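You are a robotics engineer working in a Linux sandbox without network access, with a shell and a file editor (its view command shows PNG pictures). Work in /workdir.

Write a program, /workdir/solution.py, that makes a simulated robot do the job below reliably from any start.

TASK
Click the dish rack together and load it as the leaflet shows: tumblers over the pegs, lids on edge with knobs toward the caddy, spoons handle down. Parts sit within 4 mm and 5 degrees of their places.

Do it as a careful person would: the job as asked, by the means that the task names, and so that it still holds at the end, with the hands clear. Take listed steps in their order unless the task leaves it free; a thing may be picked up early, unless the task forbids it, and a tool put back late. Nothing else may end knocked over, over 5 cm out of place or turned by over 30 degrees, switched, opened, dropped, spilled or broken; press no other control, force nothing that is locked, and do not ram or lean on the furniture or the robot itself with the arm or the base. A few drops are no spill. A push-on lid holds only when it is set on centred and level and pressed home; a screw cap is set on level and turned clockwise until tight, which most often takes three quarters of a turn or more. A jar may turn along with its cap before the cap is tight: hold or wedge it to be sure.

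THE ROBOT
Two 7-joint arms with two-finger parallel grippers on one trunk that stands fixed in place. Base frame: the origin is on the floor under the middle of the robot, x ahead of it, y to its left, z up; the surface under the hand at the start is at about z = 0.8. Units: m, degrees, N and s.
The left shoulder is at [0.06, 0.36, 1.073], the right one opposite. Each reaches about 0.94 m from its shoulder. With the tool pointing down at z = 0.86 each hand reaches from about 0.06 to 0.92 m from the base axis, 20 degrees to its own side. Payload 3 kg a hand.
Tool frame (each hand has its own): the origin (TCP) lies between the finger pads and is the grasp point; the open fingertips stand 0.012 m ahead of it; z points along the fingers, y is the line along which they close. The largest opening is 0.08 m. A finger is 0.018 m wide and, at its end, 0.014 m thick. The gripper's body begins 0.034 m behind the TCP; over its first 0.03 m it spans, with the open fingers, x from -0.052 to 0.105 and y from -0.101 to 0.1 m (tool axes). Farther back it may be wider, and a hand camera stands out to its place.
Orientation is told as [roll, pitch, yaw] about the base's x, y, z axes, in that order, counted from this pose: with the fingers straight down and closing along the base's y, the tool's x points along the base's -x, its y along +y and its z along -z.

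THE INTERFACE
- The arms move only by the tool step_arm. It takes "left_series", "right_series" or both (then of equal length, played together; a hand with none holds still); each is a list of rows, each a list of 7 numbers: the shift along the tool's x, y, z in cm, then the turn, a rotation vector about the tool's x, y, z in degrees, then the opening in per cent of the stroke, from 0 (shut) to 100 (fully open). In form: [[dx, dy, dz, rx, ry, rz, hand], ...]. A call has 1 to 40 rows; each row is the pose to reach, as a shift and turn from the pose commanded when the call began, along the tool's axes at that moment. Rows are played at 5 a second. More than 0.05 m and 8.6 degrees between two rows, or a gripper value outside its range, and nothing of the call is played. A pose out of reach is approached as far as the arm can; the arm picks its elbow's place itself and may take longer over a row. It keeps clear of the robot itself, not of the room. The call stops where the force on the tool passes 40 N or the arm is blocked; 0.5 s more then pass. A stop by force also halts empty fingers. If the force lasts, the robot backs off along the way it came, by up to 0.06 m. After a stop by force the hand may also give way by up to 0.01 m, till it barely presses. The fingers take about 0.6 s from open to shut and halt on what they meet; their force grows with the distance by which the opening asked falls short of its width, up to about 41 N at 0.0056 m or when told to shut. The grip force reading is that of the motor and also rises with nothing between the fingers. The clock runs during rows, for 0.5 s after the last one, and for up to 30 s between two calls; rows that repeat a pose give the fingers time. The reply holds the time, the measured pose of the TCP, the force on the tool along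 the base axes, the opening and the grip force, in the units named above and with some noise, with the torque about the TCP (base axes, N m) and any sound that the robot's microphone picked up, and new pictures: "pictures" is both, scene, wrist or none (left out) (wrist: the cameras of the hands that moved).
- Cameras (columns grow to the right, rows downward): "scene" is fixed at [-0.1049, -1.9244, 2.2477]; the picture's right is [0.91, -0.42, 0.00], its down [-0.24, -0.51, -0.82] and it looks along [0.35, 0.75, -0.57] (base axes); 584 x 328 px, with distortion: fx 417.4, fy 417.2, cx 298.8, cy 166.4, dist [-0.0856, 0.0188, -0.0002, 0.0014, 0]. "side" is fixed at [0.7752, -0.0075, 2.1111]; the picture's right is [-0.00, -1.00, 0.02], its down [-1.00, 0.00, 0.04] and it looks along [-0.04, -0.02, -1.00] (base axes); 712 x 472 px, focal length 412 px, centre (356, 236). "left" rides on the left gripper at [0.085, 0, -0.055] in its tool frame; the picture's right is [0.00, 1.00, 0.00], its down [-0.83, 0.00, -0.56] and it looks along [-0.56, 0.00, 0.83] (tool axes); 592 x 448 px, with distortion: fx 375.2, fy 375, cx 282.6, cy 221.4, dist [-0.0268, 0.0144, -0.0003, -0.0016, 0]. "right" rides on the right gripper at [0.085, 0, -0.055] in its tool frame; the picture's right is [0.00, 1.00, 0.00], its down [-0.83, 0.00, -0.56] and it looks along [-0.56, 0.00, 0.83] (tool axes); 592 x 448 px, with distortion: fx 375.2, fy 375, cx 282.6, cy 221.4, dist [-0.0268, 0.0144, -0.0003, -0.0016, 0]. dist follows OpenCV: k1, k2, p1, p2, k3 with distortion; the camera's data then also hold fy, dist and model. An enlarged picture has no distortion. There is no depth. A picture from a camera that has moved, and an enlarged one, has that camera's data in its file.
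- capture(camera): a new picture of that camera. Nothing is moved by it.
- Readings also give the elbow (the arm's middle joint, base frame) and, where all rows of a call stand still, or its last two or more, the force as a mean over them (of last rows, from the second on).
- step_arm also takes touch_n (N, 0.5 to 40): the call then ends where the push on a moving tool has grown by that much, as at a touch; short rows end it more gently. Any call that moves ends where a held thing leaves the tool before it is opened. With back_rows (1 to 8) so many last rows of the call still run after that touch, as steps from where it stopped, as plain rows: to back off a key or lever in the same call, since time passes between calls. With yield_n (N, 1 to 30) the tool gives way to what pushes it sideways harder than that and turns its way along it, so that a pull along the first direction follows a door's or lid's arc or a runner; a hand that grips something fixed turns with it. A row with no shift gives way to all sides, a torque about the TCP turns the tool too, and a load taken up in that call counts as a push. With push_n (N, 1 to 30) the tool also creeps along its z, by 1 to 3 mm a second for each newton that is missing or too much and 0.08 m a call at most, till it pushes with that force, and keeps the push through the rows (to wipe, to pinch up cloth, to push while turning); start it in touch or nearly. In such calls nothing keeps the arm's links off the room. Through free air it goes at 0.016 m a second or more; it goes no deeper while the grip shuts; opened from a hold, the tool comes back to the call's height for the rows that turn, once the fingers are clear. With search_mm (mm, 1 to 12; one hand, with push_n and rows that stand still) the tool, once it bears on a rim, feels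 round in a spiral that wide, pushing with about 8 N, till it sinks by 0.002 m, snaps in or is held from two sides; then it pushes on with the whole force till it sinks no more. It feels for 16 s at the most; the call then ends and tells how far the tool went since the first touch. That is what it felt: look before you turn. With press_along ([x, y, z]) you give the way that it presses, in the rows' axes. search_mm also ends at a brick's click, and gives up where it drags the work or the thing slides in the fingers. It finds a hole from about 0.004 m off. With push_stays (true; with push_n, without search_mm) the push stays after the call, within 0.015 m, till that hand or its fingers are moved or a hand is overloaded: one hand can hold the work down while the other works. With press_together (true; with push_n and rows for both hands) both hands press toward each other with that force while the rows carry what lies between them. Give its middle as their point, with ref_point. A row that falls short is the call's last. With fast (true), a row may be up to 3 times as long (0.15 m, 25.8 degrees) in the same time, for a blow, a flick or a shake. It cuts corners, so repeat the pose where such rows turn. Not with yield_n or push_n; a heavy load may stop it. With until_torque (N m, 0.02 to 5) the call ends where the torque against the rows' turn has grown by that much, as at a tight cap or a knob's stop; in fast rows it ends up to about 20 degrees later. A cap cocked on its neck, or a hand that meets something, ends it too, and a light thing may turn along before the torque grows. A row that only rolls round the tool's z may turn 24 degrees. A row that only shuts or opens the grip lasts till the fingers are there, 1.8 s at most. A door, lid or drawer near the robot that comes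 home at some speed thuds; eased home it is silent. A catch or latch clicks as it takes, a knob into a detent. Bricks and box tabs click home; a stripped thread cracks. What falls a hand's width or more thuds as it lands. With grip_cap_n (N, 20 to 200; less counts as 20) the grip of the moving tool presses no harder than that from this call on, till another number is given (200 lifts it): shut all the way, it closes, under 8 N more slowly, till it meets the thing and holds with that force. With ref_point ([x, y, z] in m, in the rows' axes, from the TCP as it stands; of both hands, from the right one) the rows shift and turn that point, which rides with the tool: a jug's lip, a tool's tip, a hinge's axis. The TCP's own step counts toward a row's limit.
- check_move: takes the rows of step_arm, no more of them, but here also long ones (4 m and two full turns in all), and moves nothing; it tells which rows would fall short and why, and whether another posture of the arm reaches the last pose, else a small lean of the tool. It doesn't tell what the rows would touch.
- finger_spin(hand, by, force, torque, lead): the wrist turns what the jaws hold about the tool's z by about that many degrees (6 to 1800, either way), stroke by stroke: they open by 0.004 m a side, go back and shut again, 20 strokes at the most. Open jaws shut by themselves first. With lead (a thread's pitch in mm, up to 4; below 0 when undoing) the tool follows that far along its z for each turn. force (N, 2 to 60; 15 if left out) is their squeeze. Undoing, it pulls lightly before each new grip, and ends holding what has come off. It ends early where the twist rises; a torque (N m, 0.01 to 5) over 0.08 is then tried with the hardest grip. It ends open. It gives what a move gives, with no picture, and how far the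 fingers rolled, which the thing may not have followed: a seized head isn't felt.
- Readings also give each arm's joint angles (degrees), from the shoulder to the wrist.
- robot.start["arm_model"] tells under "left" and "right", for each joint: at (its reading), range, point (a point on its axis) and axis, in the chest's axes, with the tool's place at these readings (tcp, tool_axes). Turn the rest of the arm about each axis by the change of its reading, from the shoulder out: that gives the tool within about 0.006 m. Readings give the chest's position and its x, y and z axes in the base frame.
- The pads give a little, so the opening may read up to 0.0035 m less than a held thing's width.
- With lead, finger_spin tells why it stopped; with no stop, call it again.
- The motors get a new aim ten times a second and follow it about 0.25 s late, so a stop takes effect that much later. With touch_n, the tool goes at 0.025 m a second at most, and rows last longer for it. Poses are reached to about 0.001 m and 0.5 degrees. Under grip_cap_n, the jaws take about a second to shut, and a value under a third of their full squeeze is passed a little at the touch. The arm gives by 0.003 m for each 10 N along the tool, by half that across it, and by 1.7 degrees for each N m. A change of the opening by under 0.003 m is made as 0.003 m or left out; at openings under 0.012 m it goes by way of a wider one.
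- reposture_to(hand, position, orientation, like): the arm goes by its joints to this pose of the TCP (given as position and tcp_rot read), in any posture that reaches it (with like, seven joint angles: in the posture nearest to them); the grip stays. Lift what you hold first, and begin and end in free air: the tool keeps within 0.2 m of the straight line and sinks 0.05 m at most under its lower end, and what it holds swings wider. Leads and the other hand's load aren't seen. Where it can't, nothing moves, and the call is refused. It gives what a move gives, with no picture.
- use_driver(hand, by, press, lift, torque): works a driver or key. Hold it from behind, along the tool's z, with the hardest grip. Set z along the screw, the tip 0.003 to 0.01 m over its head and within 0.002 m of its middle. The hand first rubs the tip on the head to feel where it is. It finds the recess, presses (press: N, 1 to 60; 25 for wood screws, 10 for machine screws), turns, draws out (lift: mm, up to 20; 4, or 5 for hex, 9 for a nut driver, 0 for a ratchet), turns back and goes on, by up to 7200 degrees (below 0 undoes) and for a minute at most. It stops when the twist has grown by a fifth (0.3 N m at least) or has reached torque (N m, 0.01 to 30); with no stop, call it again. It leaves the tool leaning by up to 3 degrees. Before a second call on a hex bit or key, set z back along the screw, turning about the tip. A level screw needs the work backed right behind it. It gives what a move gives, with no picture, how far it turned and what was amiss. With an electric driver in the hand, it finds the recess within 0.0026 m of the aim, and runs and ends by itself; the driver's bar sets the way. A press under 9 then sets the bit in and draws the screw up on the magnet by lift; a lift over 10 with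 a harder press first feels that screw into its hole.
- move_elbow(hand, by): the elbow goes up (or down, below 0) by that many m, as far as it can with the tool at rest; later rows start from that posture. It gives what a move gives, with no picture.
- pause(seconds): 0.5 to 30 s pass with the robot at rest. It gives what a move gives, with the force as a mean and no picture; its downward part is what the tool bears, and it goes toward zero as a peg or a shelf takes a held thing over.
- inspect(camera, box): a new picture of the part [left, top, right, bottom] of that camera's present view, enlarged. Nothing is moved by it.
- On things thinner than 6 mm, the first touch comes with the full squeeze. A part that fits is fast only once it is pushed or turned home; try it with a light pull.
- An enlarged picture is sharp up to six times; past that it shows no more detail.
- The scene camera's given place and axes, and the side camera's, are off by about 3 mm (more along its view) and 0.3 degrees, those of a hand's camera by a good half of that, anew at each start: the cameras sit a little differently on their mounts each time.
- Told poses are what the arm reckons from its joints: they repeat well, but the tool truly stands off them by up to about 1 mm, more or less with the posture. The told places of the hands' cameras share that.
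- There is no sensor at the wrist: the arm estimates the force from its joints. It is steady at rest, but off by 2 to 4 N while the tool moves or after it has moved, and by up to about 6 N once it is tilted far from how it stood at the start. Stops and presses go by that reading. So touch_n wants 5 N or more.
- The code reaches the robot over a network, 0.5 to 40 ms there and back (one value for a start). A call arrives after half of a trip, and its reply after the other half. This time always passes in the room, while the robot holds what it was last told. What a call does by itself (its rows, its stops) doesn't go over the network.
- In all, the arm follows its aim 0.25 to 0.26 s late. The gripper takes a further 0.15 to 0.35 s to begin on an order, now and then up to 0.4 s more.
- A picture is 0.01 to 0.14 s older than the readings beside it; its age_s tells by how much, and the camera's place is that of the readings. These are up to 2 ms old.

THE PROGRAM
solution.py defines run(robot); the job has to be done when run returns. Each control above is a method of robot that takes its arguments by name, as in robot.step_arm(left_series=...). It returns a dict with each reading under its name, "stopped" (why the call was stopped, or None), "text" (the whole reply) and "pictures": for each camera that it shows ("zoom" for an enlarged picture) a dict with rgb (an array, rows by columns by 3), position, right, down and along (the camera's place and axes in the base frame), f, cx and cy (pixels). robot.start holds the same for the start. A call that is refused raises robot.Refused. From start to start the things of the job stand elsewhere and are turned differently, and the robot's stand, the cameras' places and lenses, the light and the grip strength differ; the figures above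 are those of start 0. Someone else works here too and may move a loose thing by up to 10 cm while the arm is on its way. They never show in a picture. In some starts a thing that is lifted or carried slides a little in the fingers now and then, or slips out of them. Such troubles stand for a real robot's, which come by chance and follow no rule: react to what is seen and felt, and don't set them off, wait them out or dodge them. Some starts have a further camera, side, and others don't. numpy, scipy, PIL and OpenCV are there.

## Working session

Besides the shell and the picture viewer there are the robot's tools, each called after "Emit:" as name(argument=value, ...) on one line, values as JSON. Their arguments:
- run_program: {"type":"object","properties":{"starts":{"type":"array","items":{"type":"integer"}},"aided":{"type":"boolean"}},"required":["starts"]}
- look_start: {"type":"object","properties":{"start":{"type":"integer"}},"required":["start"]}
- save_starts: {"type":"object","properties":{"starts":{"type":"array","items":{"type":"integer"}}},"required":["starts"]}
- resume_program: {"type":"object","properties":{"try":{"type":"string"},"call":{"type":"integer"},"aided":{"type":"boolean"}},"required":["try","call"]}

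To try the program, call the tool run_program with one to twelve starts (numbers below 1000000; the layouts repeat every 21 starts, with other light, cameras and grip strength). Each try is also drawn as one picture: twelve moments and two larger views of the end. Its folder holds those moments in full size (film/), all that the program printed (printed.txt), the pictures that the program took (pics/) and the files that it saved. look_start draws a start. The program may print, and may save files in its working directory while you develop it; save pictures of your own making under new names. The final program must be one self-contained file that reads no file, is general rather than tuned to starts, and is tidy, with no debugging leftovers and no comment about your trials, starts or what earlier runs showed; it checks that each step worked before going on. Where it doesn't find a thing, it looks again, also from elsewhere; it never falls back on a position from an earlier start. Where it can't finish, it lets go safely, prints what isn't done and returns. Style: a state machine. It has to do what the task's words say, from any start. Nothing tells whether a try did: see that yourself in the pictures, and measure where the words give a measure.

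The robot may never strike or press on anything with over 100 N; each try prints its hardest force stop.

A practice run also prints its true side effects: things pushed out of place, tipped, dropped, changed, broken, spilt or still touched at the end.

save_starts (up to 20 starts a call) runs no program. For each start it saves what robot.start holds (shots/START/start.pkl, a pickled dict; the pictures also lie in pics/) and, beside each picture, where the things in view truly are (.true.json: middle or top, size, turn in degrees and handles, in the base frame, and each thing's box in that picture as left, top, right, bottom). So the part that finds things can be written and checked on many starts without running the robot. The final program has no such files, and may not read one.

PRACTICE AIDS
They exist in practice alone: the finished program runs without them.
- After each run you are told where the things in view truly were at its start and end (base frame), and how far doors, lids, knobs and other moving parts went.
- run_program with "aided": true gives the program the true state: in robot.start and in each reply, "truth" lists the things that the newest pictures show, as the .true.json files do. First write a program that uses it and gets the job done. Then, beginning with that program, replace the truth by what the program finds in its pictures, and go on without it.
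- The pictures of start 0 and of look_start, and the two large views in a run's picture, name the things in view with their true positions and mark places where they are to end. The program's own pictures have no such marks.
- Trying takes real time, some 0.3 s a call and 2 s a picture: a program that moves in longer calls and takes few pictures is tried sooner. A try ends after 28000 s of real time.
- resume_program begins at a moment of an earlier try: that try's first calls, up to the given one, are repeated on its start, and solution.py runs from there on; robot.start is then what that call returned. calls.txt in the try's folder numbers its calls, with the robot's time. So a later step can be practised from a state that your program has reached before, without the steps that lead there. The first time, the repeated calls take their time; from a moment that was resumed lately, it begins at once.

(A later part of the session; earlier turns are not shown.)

```bash
cd /workdir && wc -l src/*.py && cat src/50_job.py
```

```text
   110 src/00_head.py
    72 src/10_shapes.py
   319 src/15_parts.py
   500 src/20_vision.py
    99 src/30_kin.py
   329 src/40_arm.py
   597 src/50_job.py
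  2026 total


# ---------------------------------------------------------------- choosing moves

DETOUR_COST, HANDOVER_COST = 1.5, 4
HANDS_APART = 0.012


@dataclass
class Move:
    """Which arm takes a thing with which grip, where it leaves it, and the other arm's move if that takes it over."""
    cost: float
    arm: Arm
    thing: Thing
    grip: Grip
    start: np.ndarray = None
    take: Visit = None
    end: np.ndarray = None
    leave: Visit = None
    onward: "Move" = None

    @property
    def last(self):
        return self.onward.last if self.onward else self


def best(options):
    return min(filter(None, options), key=lambda move: move.cost, default=None)


def first(options):
    return next(filter(None, options), None)


def moves(arm, thing, grips, starts, ends):
    """The cheapest move of one arm to each end that it can reach."""
    found = []
    take_cost, takes = arm.visits(thing, grips, starts)
    usable = np.flatnonzero(np.isfinite(take_cost).any(1))
    if not len(usable):
        return found
    leave_cost, leaves = arm.visits(thing, [grips[g] for g in usable], ends)
    for e in np.flatnonzero(np.isfinite(leave_cost).any(0)):
        found.append(min((Move(take_cost[g, s] + leave_cost[k, e]
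                               + (np.abs(takes[g, s].q_loaded - leaves[k, e].q_loaded).max() / 100) ** 2,
                               arm, thing, grips[g], starts[s], takes[g, s], ends[e], leaves[k, e])
                          for k, g in enumerate(usable) if np.isfinite(leave_cost[k, e])
                          for s in np.flatnonzero(np.isfinite(take_cost[g]))), key=lambda move: move.cost))
    return found


def cheapest(cell, thing, grips, goals, handicap=None):
    """The best move of either arm that brings the thing to one of the goals, or None."""
    starts, ends = thing.kind.alike([thing.T]), thing.kind.alike(goals)
    found = [move for arm in cell.arms for move in moves(arm, thing, grips, starts, ends)]
    for move in found:
        move.cost += handicap(move.end) if handicap else 0
    return best(found)


def halts(arm, thing, grips, places):
    """For each grip that serves the thing at one of the places, a move that begins and ends there; cheapest first."""
    places = thing.kind.alike(places)
    costs, visits = arm.visits(thing, grips, places)
    found = [Move(costs[g, p], arm, thing, grips[g], places[p], visits[g, p], places[p], visits[g, p])
             for g, p in enumerate(costs.argmin(1)) if np.isfinite(costs[g, p])]
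    return sorted(found, key=lambda move: move.cost)


def parking(cell, thing):
    """Free places on the table, the roomiest and nearest to both arms first."""
    places = np.array([pose(x, y, TABLE, rz=yaw) @ rest.T for x in np.arange(0.46, 1.0, 0.025)
                       for y in np.arange(-0.28, 0.45, 0.025) for rest in thing.kind.rests
                       for yaw in range(0, rest.yaws[-1] + 1, 30)])
    room = np.concatenate([cell.room(thing, some) for some in np.array_split(places, 60)])
    order = np.argsort(norm(places[:, :2, 3] - (0.62, 0.1), axis=1) - 10 * room)
    return places[order[room[order] > 0.012]]


def by_way_of_table(cell, thing, goals):
    """The first of two moves that bring a thing to a goal by setting it down in between, with the cost of both."""
    kind = thing.kind
    grips = [*kind.grips, *(kind.spares if thing.fallen else ())]
    there, onward = ([found for arm in cell.arms if (found := halts(arm, thing, *end))]
                     for end in ((grips, [thing.T]), (kind.grips, goals)))
    if not (there and onward and kind.steady):
        return None

    def costs(options, places):
        total = np.vstack([found[0].arm.visits(thing, [move.grip for move in found], kind.alike(places))[0]
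                           + [[move.cost] for move in found] for found in options])
        return total.reshape(len(total), len(places), -1).min((0, 2))

    places, batch = parking(cell, thing), 4000 // (len(kind.grips) * len(kind.twins))
    least, place = np.inf, None
    for k in range(0, min(len(places), 40 * batch), batch):
        if least < 5 + k / batch:
            break
        some = places[k:k + batch]
        total = costs(there, some)
        if np.isfinite(total).any():
            total[np.isfinite(total)] += costs(onward, some[np.isfinite(total)])
        if total.min() < least:
            least, place = total.min(), some[total.argmin()]
    move = None if place is None else cheapest(cell, thing, grips, [place])
    return move and replace(move, cost=least + DETOUR_COST)


def meeting(giving, taking, twin):
    """Join a move of one arm to a move of the other in free air, where the thing counts as turned by twin."""
    rng, thing, cell = np.random.default_rng(0), giving.thing, giving.arm.cell
    tools = np.array([giving.grip.T, twin @ taking.grip.T])
    aims = [(0.3, -2 * move.arm.chain.shoulder[1], -0.6) for move in (giving, taking)]
    spots = rng.uniform((0.52, -0.25, 0.96), (0.72, 0.3, 1.26), (300, 3))
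    spots = spots[cell.gaps(spots[:, None], 0.09, [thing]) > 0.03][:48]
    places = np.array([pose(*spot) for spot in spots])
    for place in places:
        aimed = Rotation.align_vectors(unit(rng.normal(aims, 0.4)), rng.normal(tools[:, :3, 2], 0.01))
        place[:3, :3] = aimed[0].as_matrix()
    places = places @ pose(*-thing.kind.solid.middle)
    total, visits = 8 * (spots[:, 2] - TABLE) + 30 * np.maximum(0.62 - spots[:, 0], 0), []
    for move, T in zip((giving, taking), tools):
        cost, found = move.arm.holds(thing, move.grip, places @ T)
        total, visits = total + move.cost + cost, [*visits, found]
    for k in np.argsort(total)[:np.isfinite(total).sum()]:
        (links, radii), (others, sizes) = (move.arm.body(found[k].q_loaded) for move, found in zip((giving, taking), visits))
        gaps = cdist(links[0], others[0]) - radii[:, None] - sizes
        if min(gaps[len(HAND):].min(), gaps[:, len(HAND):].min()) > 0.03:
            return replace(giving, cost=total[k] + HANDOVER_COST, end=places[k], leave=visits[0][k],
                           onward=replace(taking, start=places[k] @ twin, take=visits[1][k]))
    return None


def relays(givings, takings):
    """Moves that begin as one of givings and go on, in the other hand, as one of takings."""
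    def swept(grip, twin):
        centres, radii = hand_balls(np.array([twin @ grip.T @ pose(z=-back) for back in (0, 0.04)]), grip.opening)
        return centres.reshape(-1, 3), np.tile(radii, 2)

    pairs = []
    for giving, taking in itertools.product(givings, takings):
        own, radii = swept(giving.grip, pose())
        gap, turn = max(((cdist(own, swept(taking.grip, pose(rz=turn))[0]) - radii[:, None] - radii).min(), turn)
                        for turn in giving.thing.kind.twins)
        if gap > HANDS_APART:
            pairs.append((giving.cost + taking.cost + 0.03 / gap, giving, taking, pose(rz=turn)))
    return list(filter(None, (meeting(*pair) for _, *pair in sorted(pairs, key=lambda pair: pair[0])[:20])))


def by_way_of_hand(cell, thing, goals):
    """The first of the moves that bring a thing to a goal by passing it to the other hand, and back if need be."""
    grips = [*thing.kind.grips, *thing.kind.spares]
    firsts = {arm: halts(arm, thing, grips, [thing.T])[:10] for arm in cell.arms}
    lasts = {arm: halts(arm, thing, thing.kind.grips, goals)[:3] for arm in cell.arms}
    once = best(move for arm in cell.arms for move in relays(firsts[arm], lasts[arm.other]))
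    return once or best(move for arm in cell.arms if firsts[arm] for move in relays(
        firsts[arm], relays([Move(grip.cost, arm.other, thing, grip) for grip in grips], lasts[arm][:1])))


def rack_places(cell, base):
    """Where the base can stand so that the arms reach every seat, and a handicap for such a pose."""
    def handicap(T):
        return (((T[0, 3] - 0.76) / 0.02) ** 2 + ((T[1, 3] + 0.1) / 0.06) ** 2 + (wrap(heading(T), 180) / 8) ** 2
                + 4 * math.exp(-cell.room(base, T[None])[0] / 0.012))

    places = np.array([pose(x, y, TABLE, rz=yaw) for x in np.arange(0.73, 0.805, 0.01)
                       for y in np.arange(-0.22, 0.01, 0.01) for yaw in range(-12, 13, 4)])
    places = places[cell.room(base, places) > 0.004]
    if not len(places):
        raise Trouble("there is no room for the rack")
    return sorted(places, key=handicap)[:12], handicap


# ---------------------------------------------------------------- the job

SURVEY = {
    "left": [((0.50, 0.38), 0.46, 0, 72, 0), ((0.86, 0.33), 0.50, 10, 60, 180), ((0.83, 0.08), 0.50, -25, 58, 0),
             ((0.52, 0.02), 0.44, -80, 68, 0), ((0.56, 0.20), 0.46, 0, 86, 0), ((0.68, 0.36), 0.44, 35, 66, 60)],
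    "right": [((0.52, -0.62), 0.46, 0, 72, 0), ((0.80, -0.55), 0.48, -10, 60, 180), ((0.83, -0.18), 0.50, 25, 58, 0),
              ((0.52, -0.15), 0.44, 80, 68, 0), ((0.56, -0.40), 0.46, 0, 86, 0), ((0.62, -0.60), 0.44, -60, 66, 0)],
}
SEARCH_ORDER = (BASE, BASKET, SMALL_LID, LARGE_LID, SPOON, CADDY, PANEL, TUMBLER)
STANDING_SLACK = (0.004, 0.004, 0.0005, 0.3, 0.3, 3)
HELD_SLACK = (0.003, 0.0012, 0.003, 1, 5, 1)
PASSED_SLACK = (0.004, 0.003, 0.004, 3, 6, 3)
RACK_SLACK = (0.003, 0.003, 0.0012, 0.2, 0.2, 0.8)
SEATED_SLACK = (0.002, 0.002, 0.001, 2, 2, 2)
GROPES = np.array([(0, 0, 0), (0, 0, 0), (0, 1.5, 0), (0, -1.5, 0), (1.5, 0, 0), (-1.5, 0, 0)]) / 1000
MOST_ATTEMPTS, MOST_SURVEYS, MOST_TROUBLES = 7, 16, 20


class Job:
    """The state machine: each state is a method that returns the next one, or None at the end."""

    def __init__(self, robot):
        self.cell = Cell(robot)
        self.seats = leaflet()
        self.move = self.entry = self.last_seen = None
        self.parks = self.in_doubt = False
        self.surveys = self.troubles = self.jams = 0

    def run(self):
        state = self.survey
        while state:
            try:
                state = state()
            except (Trouble, self.cell.robot.Refused) as trouble:
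                print(f"{state.__name__}: {trouble}")
                self.troubles += 1
                state = self.recover if self.troubles < MOST_TROUBLES else self.finish
                if self.troubles > MOST_TROUBLES + 2:
                    break
        undone = [seat.name for seat in self.seats if not seat.thing]
        print("Not done: " + ", ".join(undone) if undone else "The rack is clicked together and loaded.")

    # -- states

    def survey(self):
        """Look over the table with both hands and find the parts whose places aren't known."""
        cell, views = self.cell, self.tour()
        if not self.surveys:
            balance(views, cell.arms)
            calibrate(views, cell.arms)
        if self.rack:
            frame = [thing for thing in self.rack if thing.kind in (BASE, PANEL, BASKET)]
            match, = fit(views, [Guess(frame, LYING_SLACK)], cell.things, reach=0.016)
            if match.support > 0.4:
                self.shift_rack(match.move)
        doubted = [thing for kind in SEARCH_ORDER for thing in self.loose(kind) if self.in_doubt]
        self.surveys, self.in_doubt = self.surveys + 1, False
        scan = Scan(views, [thing for thing in cell.things if thing not in doubted])
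        cell.things = scan.known
        scan.confirm(doubted)
        if not self.find(MAT):
            scan.find_furnishings()
        for kind in SEARCH_ORDER:
            scan.find(kind, self.missing(kind))
        for kind in SEARCH_ORDER if self.last_seen is not None else ():
            for fall in kind.falls:
                for _ in range(self.missing(kind)):
                    if not scan.find_fallen(kind, fall, self.last_seen):
                        break
        panels = [panel.T for panel in self.loose(PANEL)]
        if len(panels) == 2 and not self.find(HOLDER) and apart(*panels)[0] < 0.08:
            cell.things.append(Thing(HOLDER, pose(*sum(panels)[:2, 3] / 2, TABLE, rz=heading(panels[0]))))
        if self.seat.carrier and self.missing(self.seat.kind):
            self.search_seat(views)
        complete = self.find(MAT) and not any(self.missing(kind) for kind in SEARCH_ORDER)
        return self.choose if complete or self.surveys % 3 == 0 else self.survey

    def choose(self):
        """Plan a move that brings a thing to the next empty seat, or nearer to it."""
        cell, seat = self.cell, self.seat
        self.move, self.jams = None, 0
        if seat is None or seat.attempts >= MOST_ATTEMPTS or self.surveys > MOST_SURVEYS:
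            return self.finish
        loose = self.loose(seat.kind)
        if self.in_doubt or not loose:
            return self.survey
        seat.attempts += 1
        if seat.carrier:
            base = self.rack[0].T
            self.shift_rack(pose(*base[:2, 3], TABLE, rz=heading(base)) @ inv(base))
            goals, handicap = [seat.T @ entry for entry in seat.entries], seat.handicap
        else:
            goals, handicap = rack_places(cell, loose[0])
        loose.sort(key=lambda thing: (self.turn(thing), norm(thing.middle - goals[0][:3, 3])))
        for _, things in itertools.groupby(loose, self.turn):
            things = [thing for thing in things if not self.in_the_way(thing, goals[0])]
            direct = first(cheapest(cell, thing, seat.kind.grips, goals, handicap) for thing in things)
            awkward = not direct or seat.carrier and direct.cost > 6.5
            detour = first(best(way(cell, thing, goals) for way in (by_way_of_table, by_way_of_hand)[:1 + thing.fallen])
                           for thing in things[:1 if direct else None] if awkward)
            self.move = best([direct, detour])
            if self.move:
                break
        else:
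            raise Trouble(f"no arm can bring a {seat.kind.name} to its seat")
        self.parks = self.move is detour
        self.entry = seat.carrier and inv(seat.T) @ self.move.last.end
        return self.approach

    def approach(self):
        """Close in on the thing, checking on the way that it is still there."""
        move, arm, thing = self.move, self.move.arm, self.move.thing
        thing.T = move.start
        arm.other.travel(arm.other.home)
        if arm.opening < 0.08:
            arm.set_jaws(0.08)
        arm.travel(move.take.q_empty)
        self.locate(STANDING_SLACK)
        arm.opening, catch = move.take.grip.opening, move.take.grip.T
        stopped = arm.line(shifted(thing.T @ catch, 0.35 * move.take.way), pace=0.03)["stopped"]
        if not stopped:
            match = settle([arm.look()], thing, self.cell.things, STANDING_SLACK)
            if match.support < 0.25:
                raise Trouble(f"the {thing.kind.name} is no longer where it was")
            thing.T = move.start = match.move @ thing.T
            stopped = arm.line(thing.T @ catch, touch_n=10)["stopped"]
        if stopped and apart(arm.T, thing.T @ catch)[0] > 0.004:
            raise Trouble(f"the hand met something on its way to the {thing.kind.name}")
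        return self.grasp

    def grasp(self):
        """Shut the jaws and lift the thing."""
        move, arm, thing = self.move, self.move.arm, self.move.thing
        arm.set_jaws(0.0)
        held, excess = inv(arm.T) @ thing.T, arm.width - move.grip.width
        if move.take.heave.any():
            arm.nudge(move.take.heave, pace=0.012)
            held, excess = inv(move.grip.T), min(arm.width - move.grip.width, 0)
        if abs(excess) > 0.0035:
            raise Trouble(f"the jaws missed the {thing.kind.name}")
        arm.load, arm.held, arm.grip = thing, held, move.grip
        for height, pace in ((0.01, 0.01), (thing.kind.lift - 0.01, 0.03)):
            if arm.nudge((0, 0, height), pace=pace)["stopped"]:
                raise Trouble(f"the {thing.kind.name} didn't come up")
        return self.carry

    def carry(self):
        """Take the thing to the hover over its new place."""
        self.move.arm.travel(self.move.leave.q_loaded)
        return self.hand_over if self.move.onward else self.align if self.bound_for_rack else self.set_down

    def hand_over(self):
        """Let the other hand take the thing, then open the first one and take it away."""
        move, onward, thing = self.move, self.move.onward, self.move.thing
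        giver, taker, twin = move.arm, onward.arm, inv(move.end) @ onward.start
        self.post_watcher(thing.middle)
        self.measure([giver.look(), taker.look()], PASSED_SLACK)
        taker.travel(onward.take.q_empty)
        taker.opening = onward.grip.opening
        for back, options in ((0.35 * thing.kind.hover, {}), (0, {"touch_n": 10})):
            self.measure([taker.look(), giver.look()], PASSED_SLACK)
            contact = thing.T @ twin @ onward.grip.T @ pose(z=-back)
            if taker.line(contact, pace=0.02, **options)["stopped"] and apart(taker.T, contact)[0] > 0.004:
                raise Trouble(f"the hand met something on its way to the {thing.kind.name}")
        taker.set_jaws(0.0)
        if abs(taker.width - onward.grip.width) > 0.0035:
            raise Trouble(f"the jaws missed the {thing.kind.name}")
        giver.load, taker.load, taker.held, taker.grip = None, thing, inv(taker.T) @ thing.T @ twin, onward.grip
        self.move, self.parks = onward, bool(onward.onward)
        giver.set_jaws(move.grip.opening)
        giver.line(giver.T @ pose(z=-thing.kind.hover), pace=0.025)
        giver.set_jaws(0.08)
        giver.travel(giver.home)
        return self.carry

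    def set_down(self):
        """Stand the thing on the table."""
        move, arm = self.move, self.move.arm
        try:
            self.measure([arm.look()])
        except Trouble:
            if not self.in_doubt:
                raise
        landing = shifted(move.end @ move.leave.grip.T, move.leave.heave) @ inv(move.grip.T) @ inv(arm.held)
        arm.line(raised(landing, 0.025), pace=0.02)
        arm.line(raised(landing, -0.004), pace=0.003, touch_n=7)
        arm.load, move.thing.T = None, move.end
        return self.release

    def align(self):
        """Bring the thing just over its seat, measuring both with the cameras of the two hands."""
        arm, load = self.move.arm, self.move.thing
        skin = carry(load.T, load.kind.solid.skin)
        near = np.vstack([carry(thing.T, thing.kind.solid.skin) for thing in self.landmarks()])
        self.post_watcher((load.middle + carry(self.move.end, load.kind.solid.middle)) / 2,
                          near[np.argsort(cdist(near, skin).min(1))[:40]])
        for _ in range(2):
            self.measure([arm.look(), arm.other.look()])
            if not arm.fits(self.goal @ inv(arm.held)):
                raise Trouble(f"the {load.kind.name} has slid too far in the fingers")
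            arm.line(raised(self.goal, load.kind.depth + 0.011) @ inv(arm.held), pace=0.02)
        return self.insert

    def insert(self):
        """Lower the thing into its seat; a panel is pressed till it clicks."""
        arm, seat = self.move.arm, self.seat
        reply = arm.line(self.goal @ inv(arm.held), touch_n=8)
        short = arm.load.T[2, 3] - self.goal[2, 3]
        if short > 0.01:
            if self.jams + 1 == len(GROPES):
                raise Trouble(f"the {seat.kind.name} doesn't go into its seat")
            self.jams += 1
            arm.nudge((0, 0, seat.kind.lift - short), pace=0.02)
            return self.align
        if seat.kind is PANEL:
            for _ in range(16):
                if "snap" in reply["text"]:
                    break
                reply = arm.nudge((0, 0, -0.002), hold=1)
            arm.nudge((0, 0, 0.0003 * max(arm.read("force")[2], 0)))
        arm.load, self.move.thing.T = None, seat.T
        return self.release

    def release(self):
        """Let go and draw the hand back."""
        move, arm = self.move, self.move.arm
        arm.set_jaws(move.leave.grip.opening)
        if move.leave.heave.any():
            arm.nudge(-move.leave.heave, pace=0.012)
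        arm.nudge(move.leave.way, pace=0.025)
        arm.set_jaws(0.08)
        return self.choose if self.in_doubt else self.check

    def check(self):
        """See where the thing has come to rest, and count the seat as filled if it is there."""
        arm, seat, thing = self.move.arm, self.seat, self.move.thing
        if self.bound_for_rack:
            self.match([arm.look(), arm.other.look()], [seat.T @ lean for lean in seat.leans],
                       STANDING_SLACK if seat.kind is TUMBLER else SEATED_SLACK)
            if seat.takes(thing):
                seat.thing = thing
        else:
            self.locate(LYING_SLACK)
            if not self.parks:
                seat.thing, thing.T = thing, thing.T @ pose(rz=180 * (thing.T[0, 0] < 0))
        return self.choose

    def recover(self):
        """Back the hand out of what went wrong; what it still holds goes back to where it stood, or to a free place."""
        self.in_doubt = True
        if self.move:
            move, arm = self.move, self.move.arm
            self.last_seen = move.thing.middle[:2]
            if arm.load:
                if move.onward:
                    arm.other.set_jaws(move.onward.grip.opening)
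                    arm.other.back_out(0.06)
                arm.back_out(arm.load.kind.lift)
                arm.other.travel(arm.other.home)
                free = parking(self.cell, move.thing)[:60] if Thing(move.thing.kind, move.start).fallen else ()
                spot = len(free) and first(halts(arm, move.thing, [move.grip], free)) or move
                self.move, self.parks = replace(move, end=spot.start, leave=spot.take, onward=None), True
                return self.carry
            arm.set_jaws(max(move.take.grip.opening, arm.opening))
            arm.back_out(0.1)
        return self.choose

    def finish(self):
        """Lower what is still held till it rests, let go, and take both hands away."""
        for arm in sorted(self.cell.arms, key=lambda arm: arm.T[2, 3]):
            if arm.load:
                for _ in range(4):
                    if arm.nudge((0, 0, -0.15), touch_n=7)["stopped"]:
                        break
                arm.load = None
                arm.set_jaws(self.move.grip.opening)
                arm.back_out(0.1)
            arm.travel(arm.home)

    # -- helpers of the states

    @property
    def seat(self):
        """The first empty seat."""
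        return next((seat for seat in self.seats if not seat.thing), None)

    @property
    def rack(self):
        return [seat.thing for seat in self.seats if seat.thing]

    @property
    def bound_for_rack(self):
        return self.seat.carrier and not self.parks

    @property
    def goal(self):
        """Where the load is to go; after a jam, a little to one side."""
        return shifted(self.seat.T @ self.entry, GROPES[self.jams])

    def find(self, kind):
        return [thing for thing in self.cell.things if thing.kind is kind]

    def loose(self, kind):
        return [thing for thing in self.find(kind) if thing not in self.rack]

    def missing(self, kind):
        return sum(seat.kind is kind for seat in self.seats) - len(self.find(kind))

    def turn(self, thing):
        """A fallen thing comes last, when it has most room round it, but first if it lies in or by the rack."""
        return thing.fallen * (-1 if set(self.cell.touching(thing, 0.03)) & set(self.rack) else 1)

    def in_the_way(self, thing, goal):
        """Whether another loose thing lies where this one is to go."""
        there = self.cell.touching(Thing(thing.kind, goal))
        return any(other.fallen and other is not thing and other not in self.rack for other in there if other.kind.grips)

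    def shift_rack(self, move):
        for thing in self.rack:
            thing.T = move @ thing.T

    def landmarks(self):
        """The things by which the seat is told."""
        further = {TUMBLER: PANEL, BASKET: PANEL, SPOON: BASKET}.get(self.seat.kind)
        return [self.seat.carrier.thing] + [thing for thing in self.rack if thing.kind is further]

    def tour(self):
        """Pictures of the whole table, taken from above all that may stand on it."""
        cell, seat, known = self.cell, self.seat, self.cell.things
        for arm in sorted(cell.arms, key=lambda arm: arm.T[2, 3]):
            arm.travel(arm.home)
        cell.things = [Thing(UNSEEN, pose(z=TABLE)), *self.rack, *([Thing(seat.kind, seat.T)] if seat.carrier else [])]
        try:
            return [view for arm in cell.arms for view in self.sweep(arm)]
        finally:
            cell.things = known

    def sweep(self, arm):
        """One hand's pictures of its half of the table and of where a thing was lost, from new sides each time."""
        arm.set_jaws(0.08)
        swing = (0, 25, -25)[self.surveys % 3]
        closer = [] if self.last_seen is None else [(self.last_seen, 0.4, azimuth, 68, 0) for azimuth in (-50, 50)]
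        for spot, distance, azimuth, elevation, roll in SURVEY[arm.side] + closer:
            q = arm.viewpoint((*spot, TABLE), [(distance + more, azimuth + swing, elevation, roll + turn,
                                                abs(turn) / 30 + 10 * more)
                                               for turn in (0, -30, 30, -60, 60) for more in (0, 0.06, 0.12)])
            if q is not None:
                arm.travel(q)
                yield arm.look()
        arm.travel(arm.home)

    def search_seat(self, views):
        """A thing that isn't on the table may have ended in the seat after all."""
        seat = self.seat
        things = [Thing(seat.kind, seat.T @ lean) for lean in seat.leans]
        matches = [fit(views, [Guess([thing], SEATED_SLACK)], self.cell.things)[0] for thing in things]
        thing, match = max(zip(things, matches), key=lambda pair: pair[1].support)
        if match.support > 0.7 * seat.kind.proof:
            thing.T = match.move @ thing.T
            self.cell.things.append(thing)
            if seat.takes(thing):
                seat.thing = thing

    def post_watcher(self, target, points=()):
        """Send the free hand to where it sees the thing of the move, and these points, from another side."""
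        arm, thing = self.move.arm, self.move.thing
        skin = carry(thing.T, thing.kind.solid.skin)
        points = np.array([*points, *skin[::max(len(skin) // 40, 1)]]) + (0, 0, 0.003)
        reach = 0.3 + norm(thing.kind.solid.high - thing.kind.solid.low) / 4
        stances = np.array([(reach + more, azimuth, elevation, 0, 6 * more) for more in (0, 0.1)
                            for azimuth in range(-120, 121, 20) for elevation in (20, 35, 50)], float)
        rays = np.array([pose(ry=90 + elevation, rz=azimuth)[:3, 2] for _, azimuth, elevation, _, _ in stances])
        own = unit(target - (arm.T @ CAMERA)[:3, 3])
        stances[:, 4] += 2 * (rays @ own) ** 2 - 10 * arm.sight(target - stances[:, :1] * rays, points)
        q = arm.other.viewpoint(target, stances)
        if q is not None:
            arm.other.travel(q)

    def locate(self, slack):
        """Find the thing of the move anew from the hand over it and, if that leaves a doubt, from the other hand."""
        arm, thing = self.move.arm, self.move.thing
        views = [arm.look()]
        match = settle(views, thing, self.cell.things, slack)
        if match.support > 0.2 and match.weakest < 0.33:
            self.post_watcher(thing.middle)
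            match = settle(views + [arm.other.look()], thing, self.cell.things, slack, views[0])
            arm.other.travel(arm.other.home)
        if match.weakest < 0.22:
            raise Trouble(f"the {thing.kind.name} is no longer where it was")
        thing.T = match.move @ thing.T

    def match(self, views, poses, slack, frame=None):
        """Fit the thing of the move, trying these poses in turn, and with it the rack if it is bound there."""
        thing, tries = self.move.thing, []
        others = [other for other in self.cell.things if other is not thing]
        rack = [Guess(self.landmarks(), RACK_SLACK)] if self.bound_for_rack else []

        def attempt(T):
            found, *marks = fit(views, [Guess([Thing(thing.kind, T)], slack, frame), *rack], others, views[0])
            T = found.move @ T
            merit = found.support + sum(mark.support for mark in marks) / 3 - apart(poses[0], T)[1] / 100
            tries.append((-merit, len(tries), T, found.support, marks))
            return found.support > 0.8

        if not any(attempt(T) for T in poses):
            attempt(min(tries)[2])
        *_, T, support, marks = min(tries)
        if support < 0.3:
            raise Trouble(f"the {thing.kind.name} isn't seen where it should be")
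        thing.T = T
        for mark in marks:
            if mark.support < 0.28:
                raise Trouble("the rack is no longer where it was")
            self.shift_rack(mark.move)

    def measure(self, views, slack=HELD_SLACK):
        """Find how the load sits in the hand, however it has slid."""
        arm = self.move.arm
        self.match(views, [arm.T @ pose(ry=slide) @ arm.held for slide in (0, -5, 5, -10, 10)], slack, arm.T)
        arm.held = inv(arm.T) @ arm.load.T


def run(robot):
    Job(robot).run()
```

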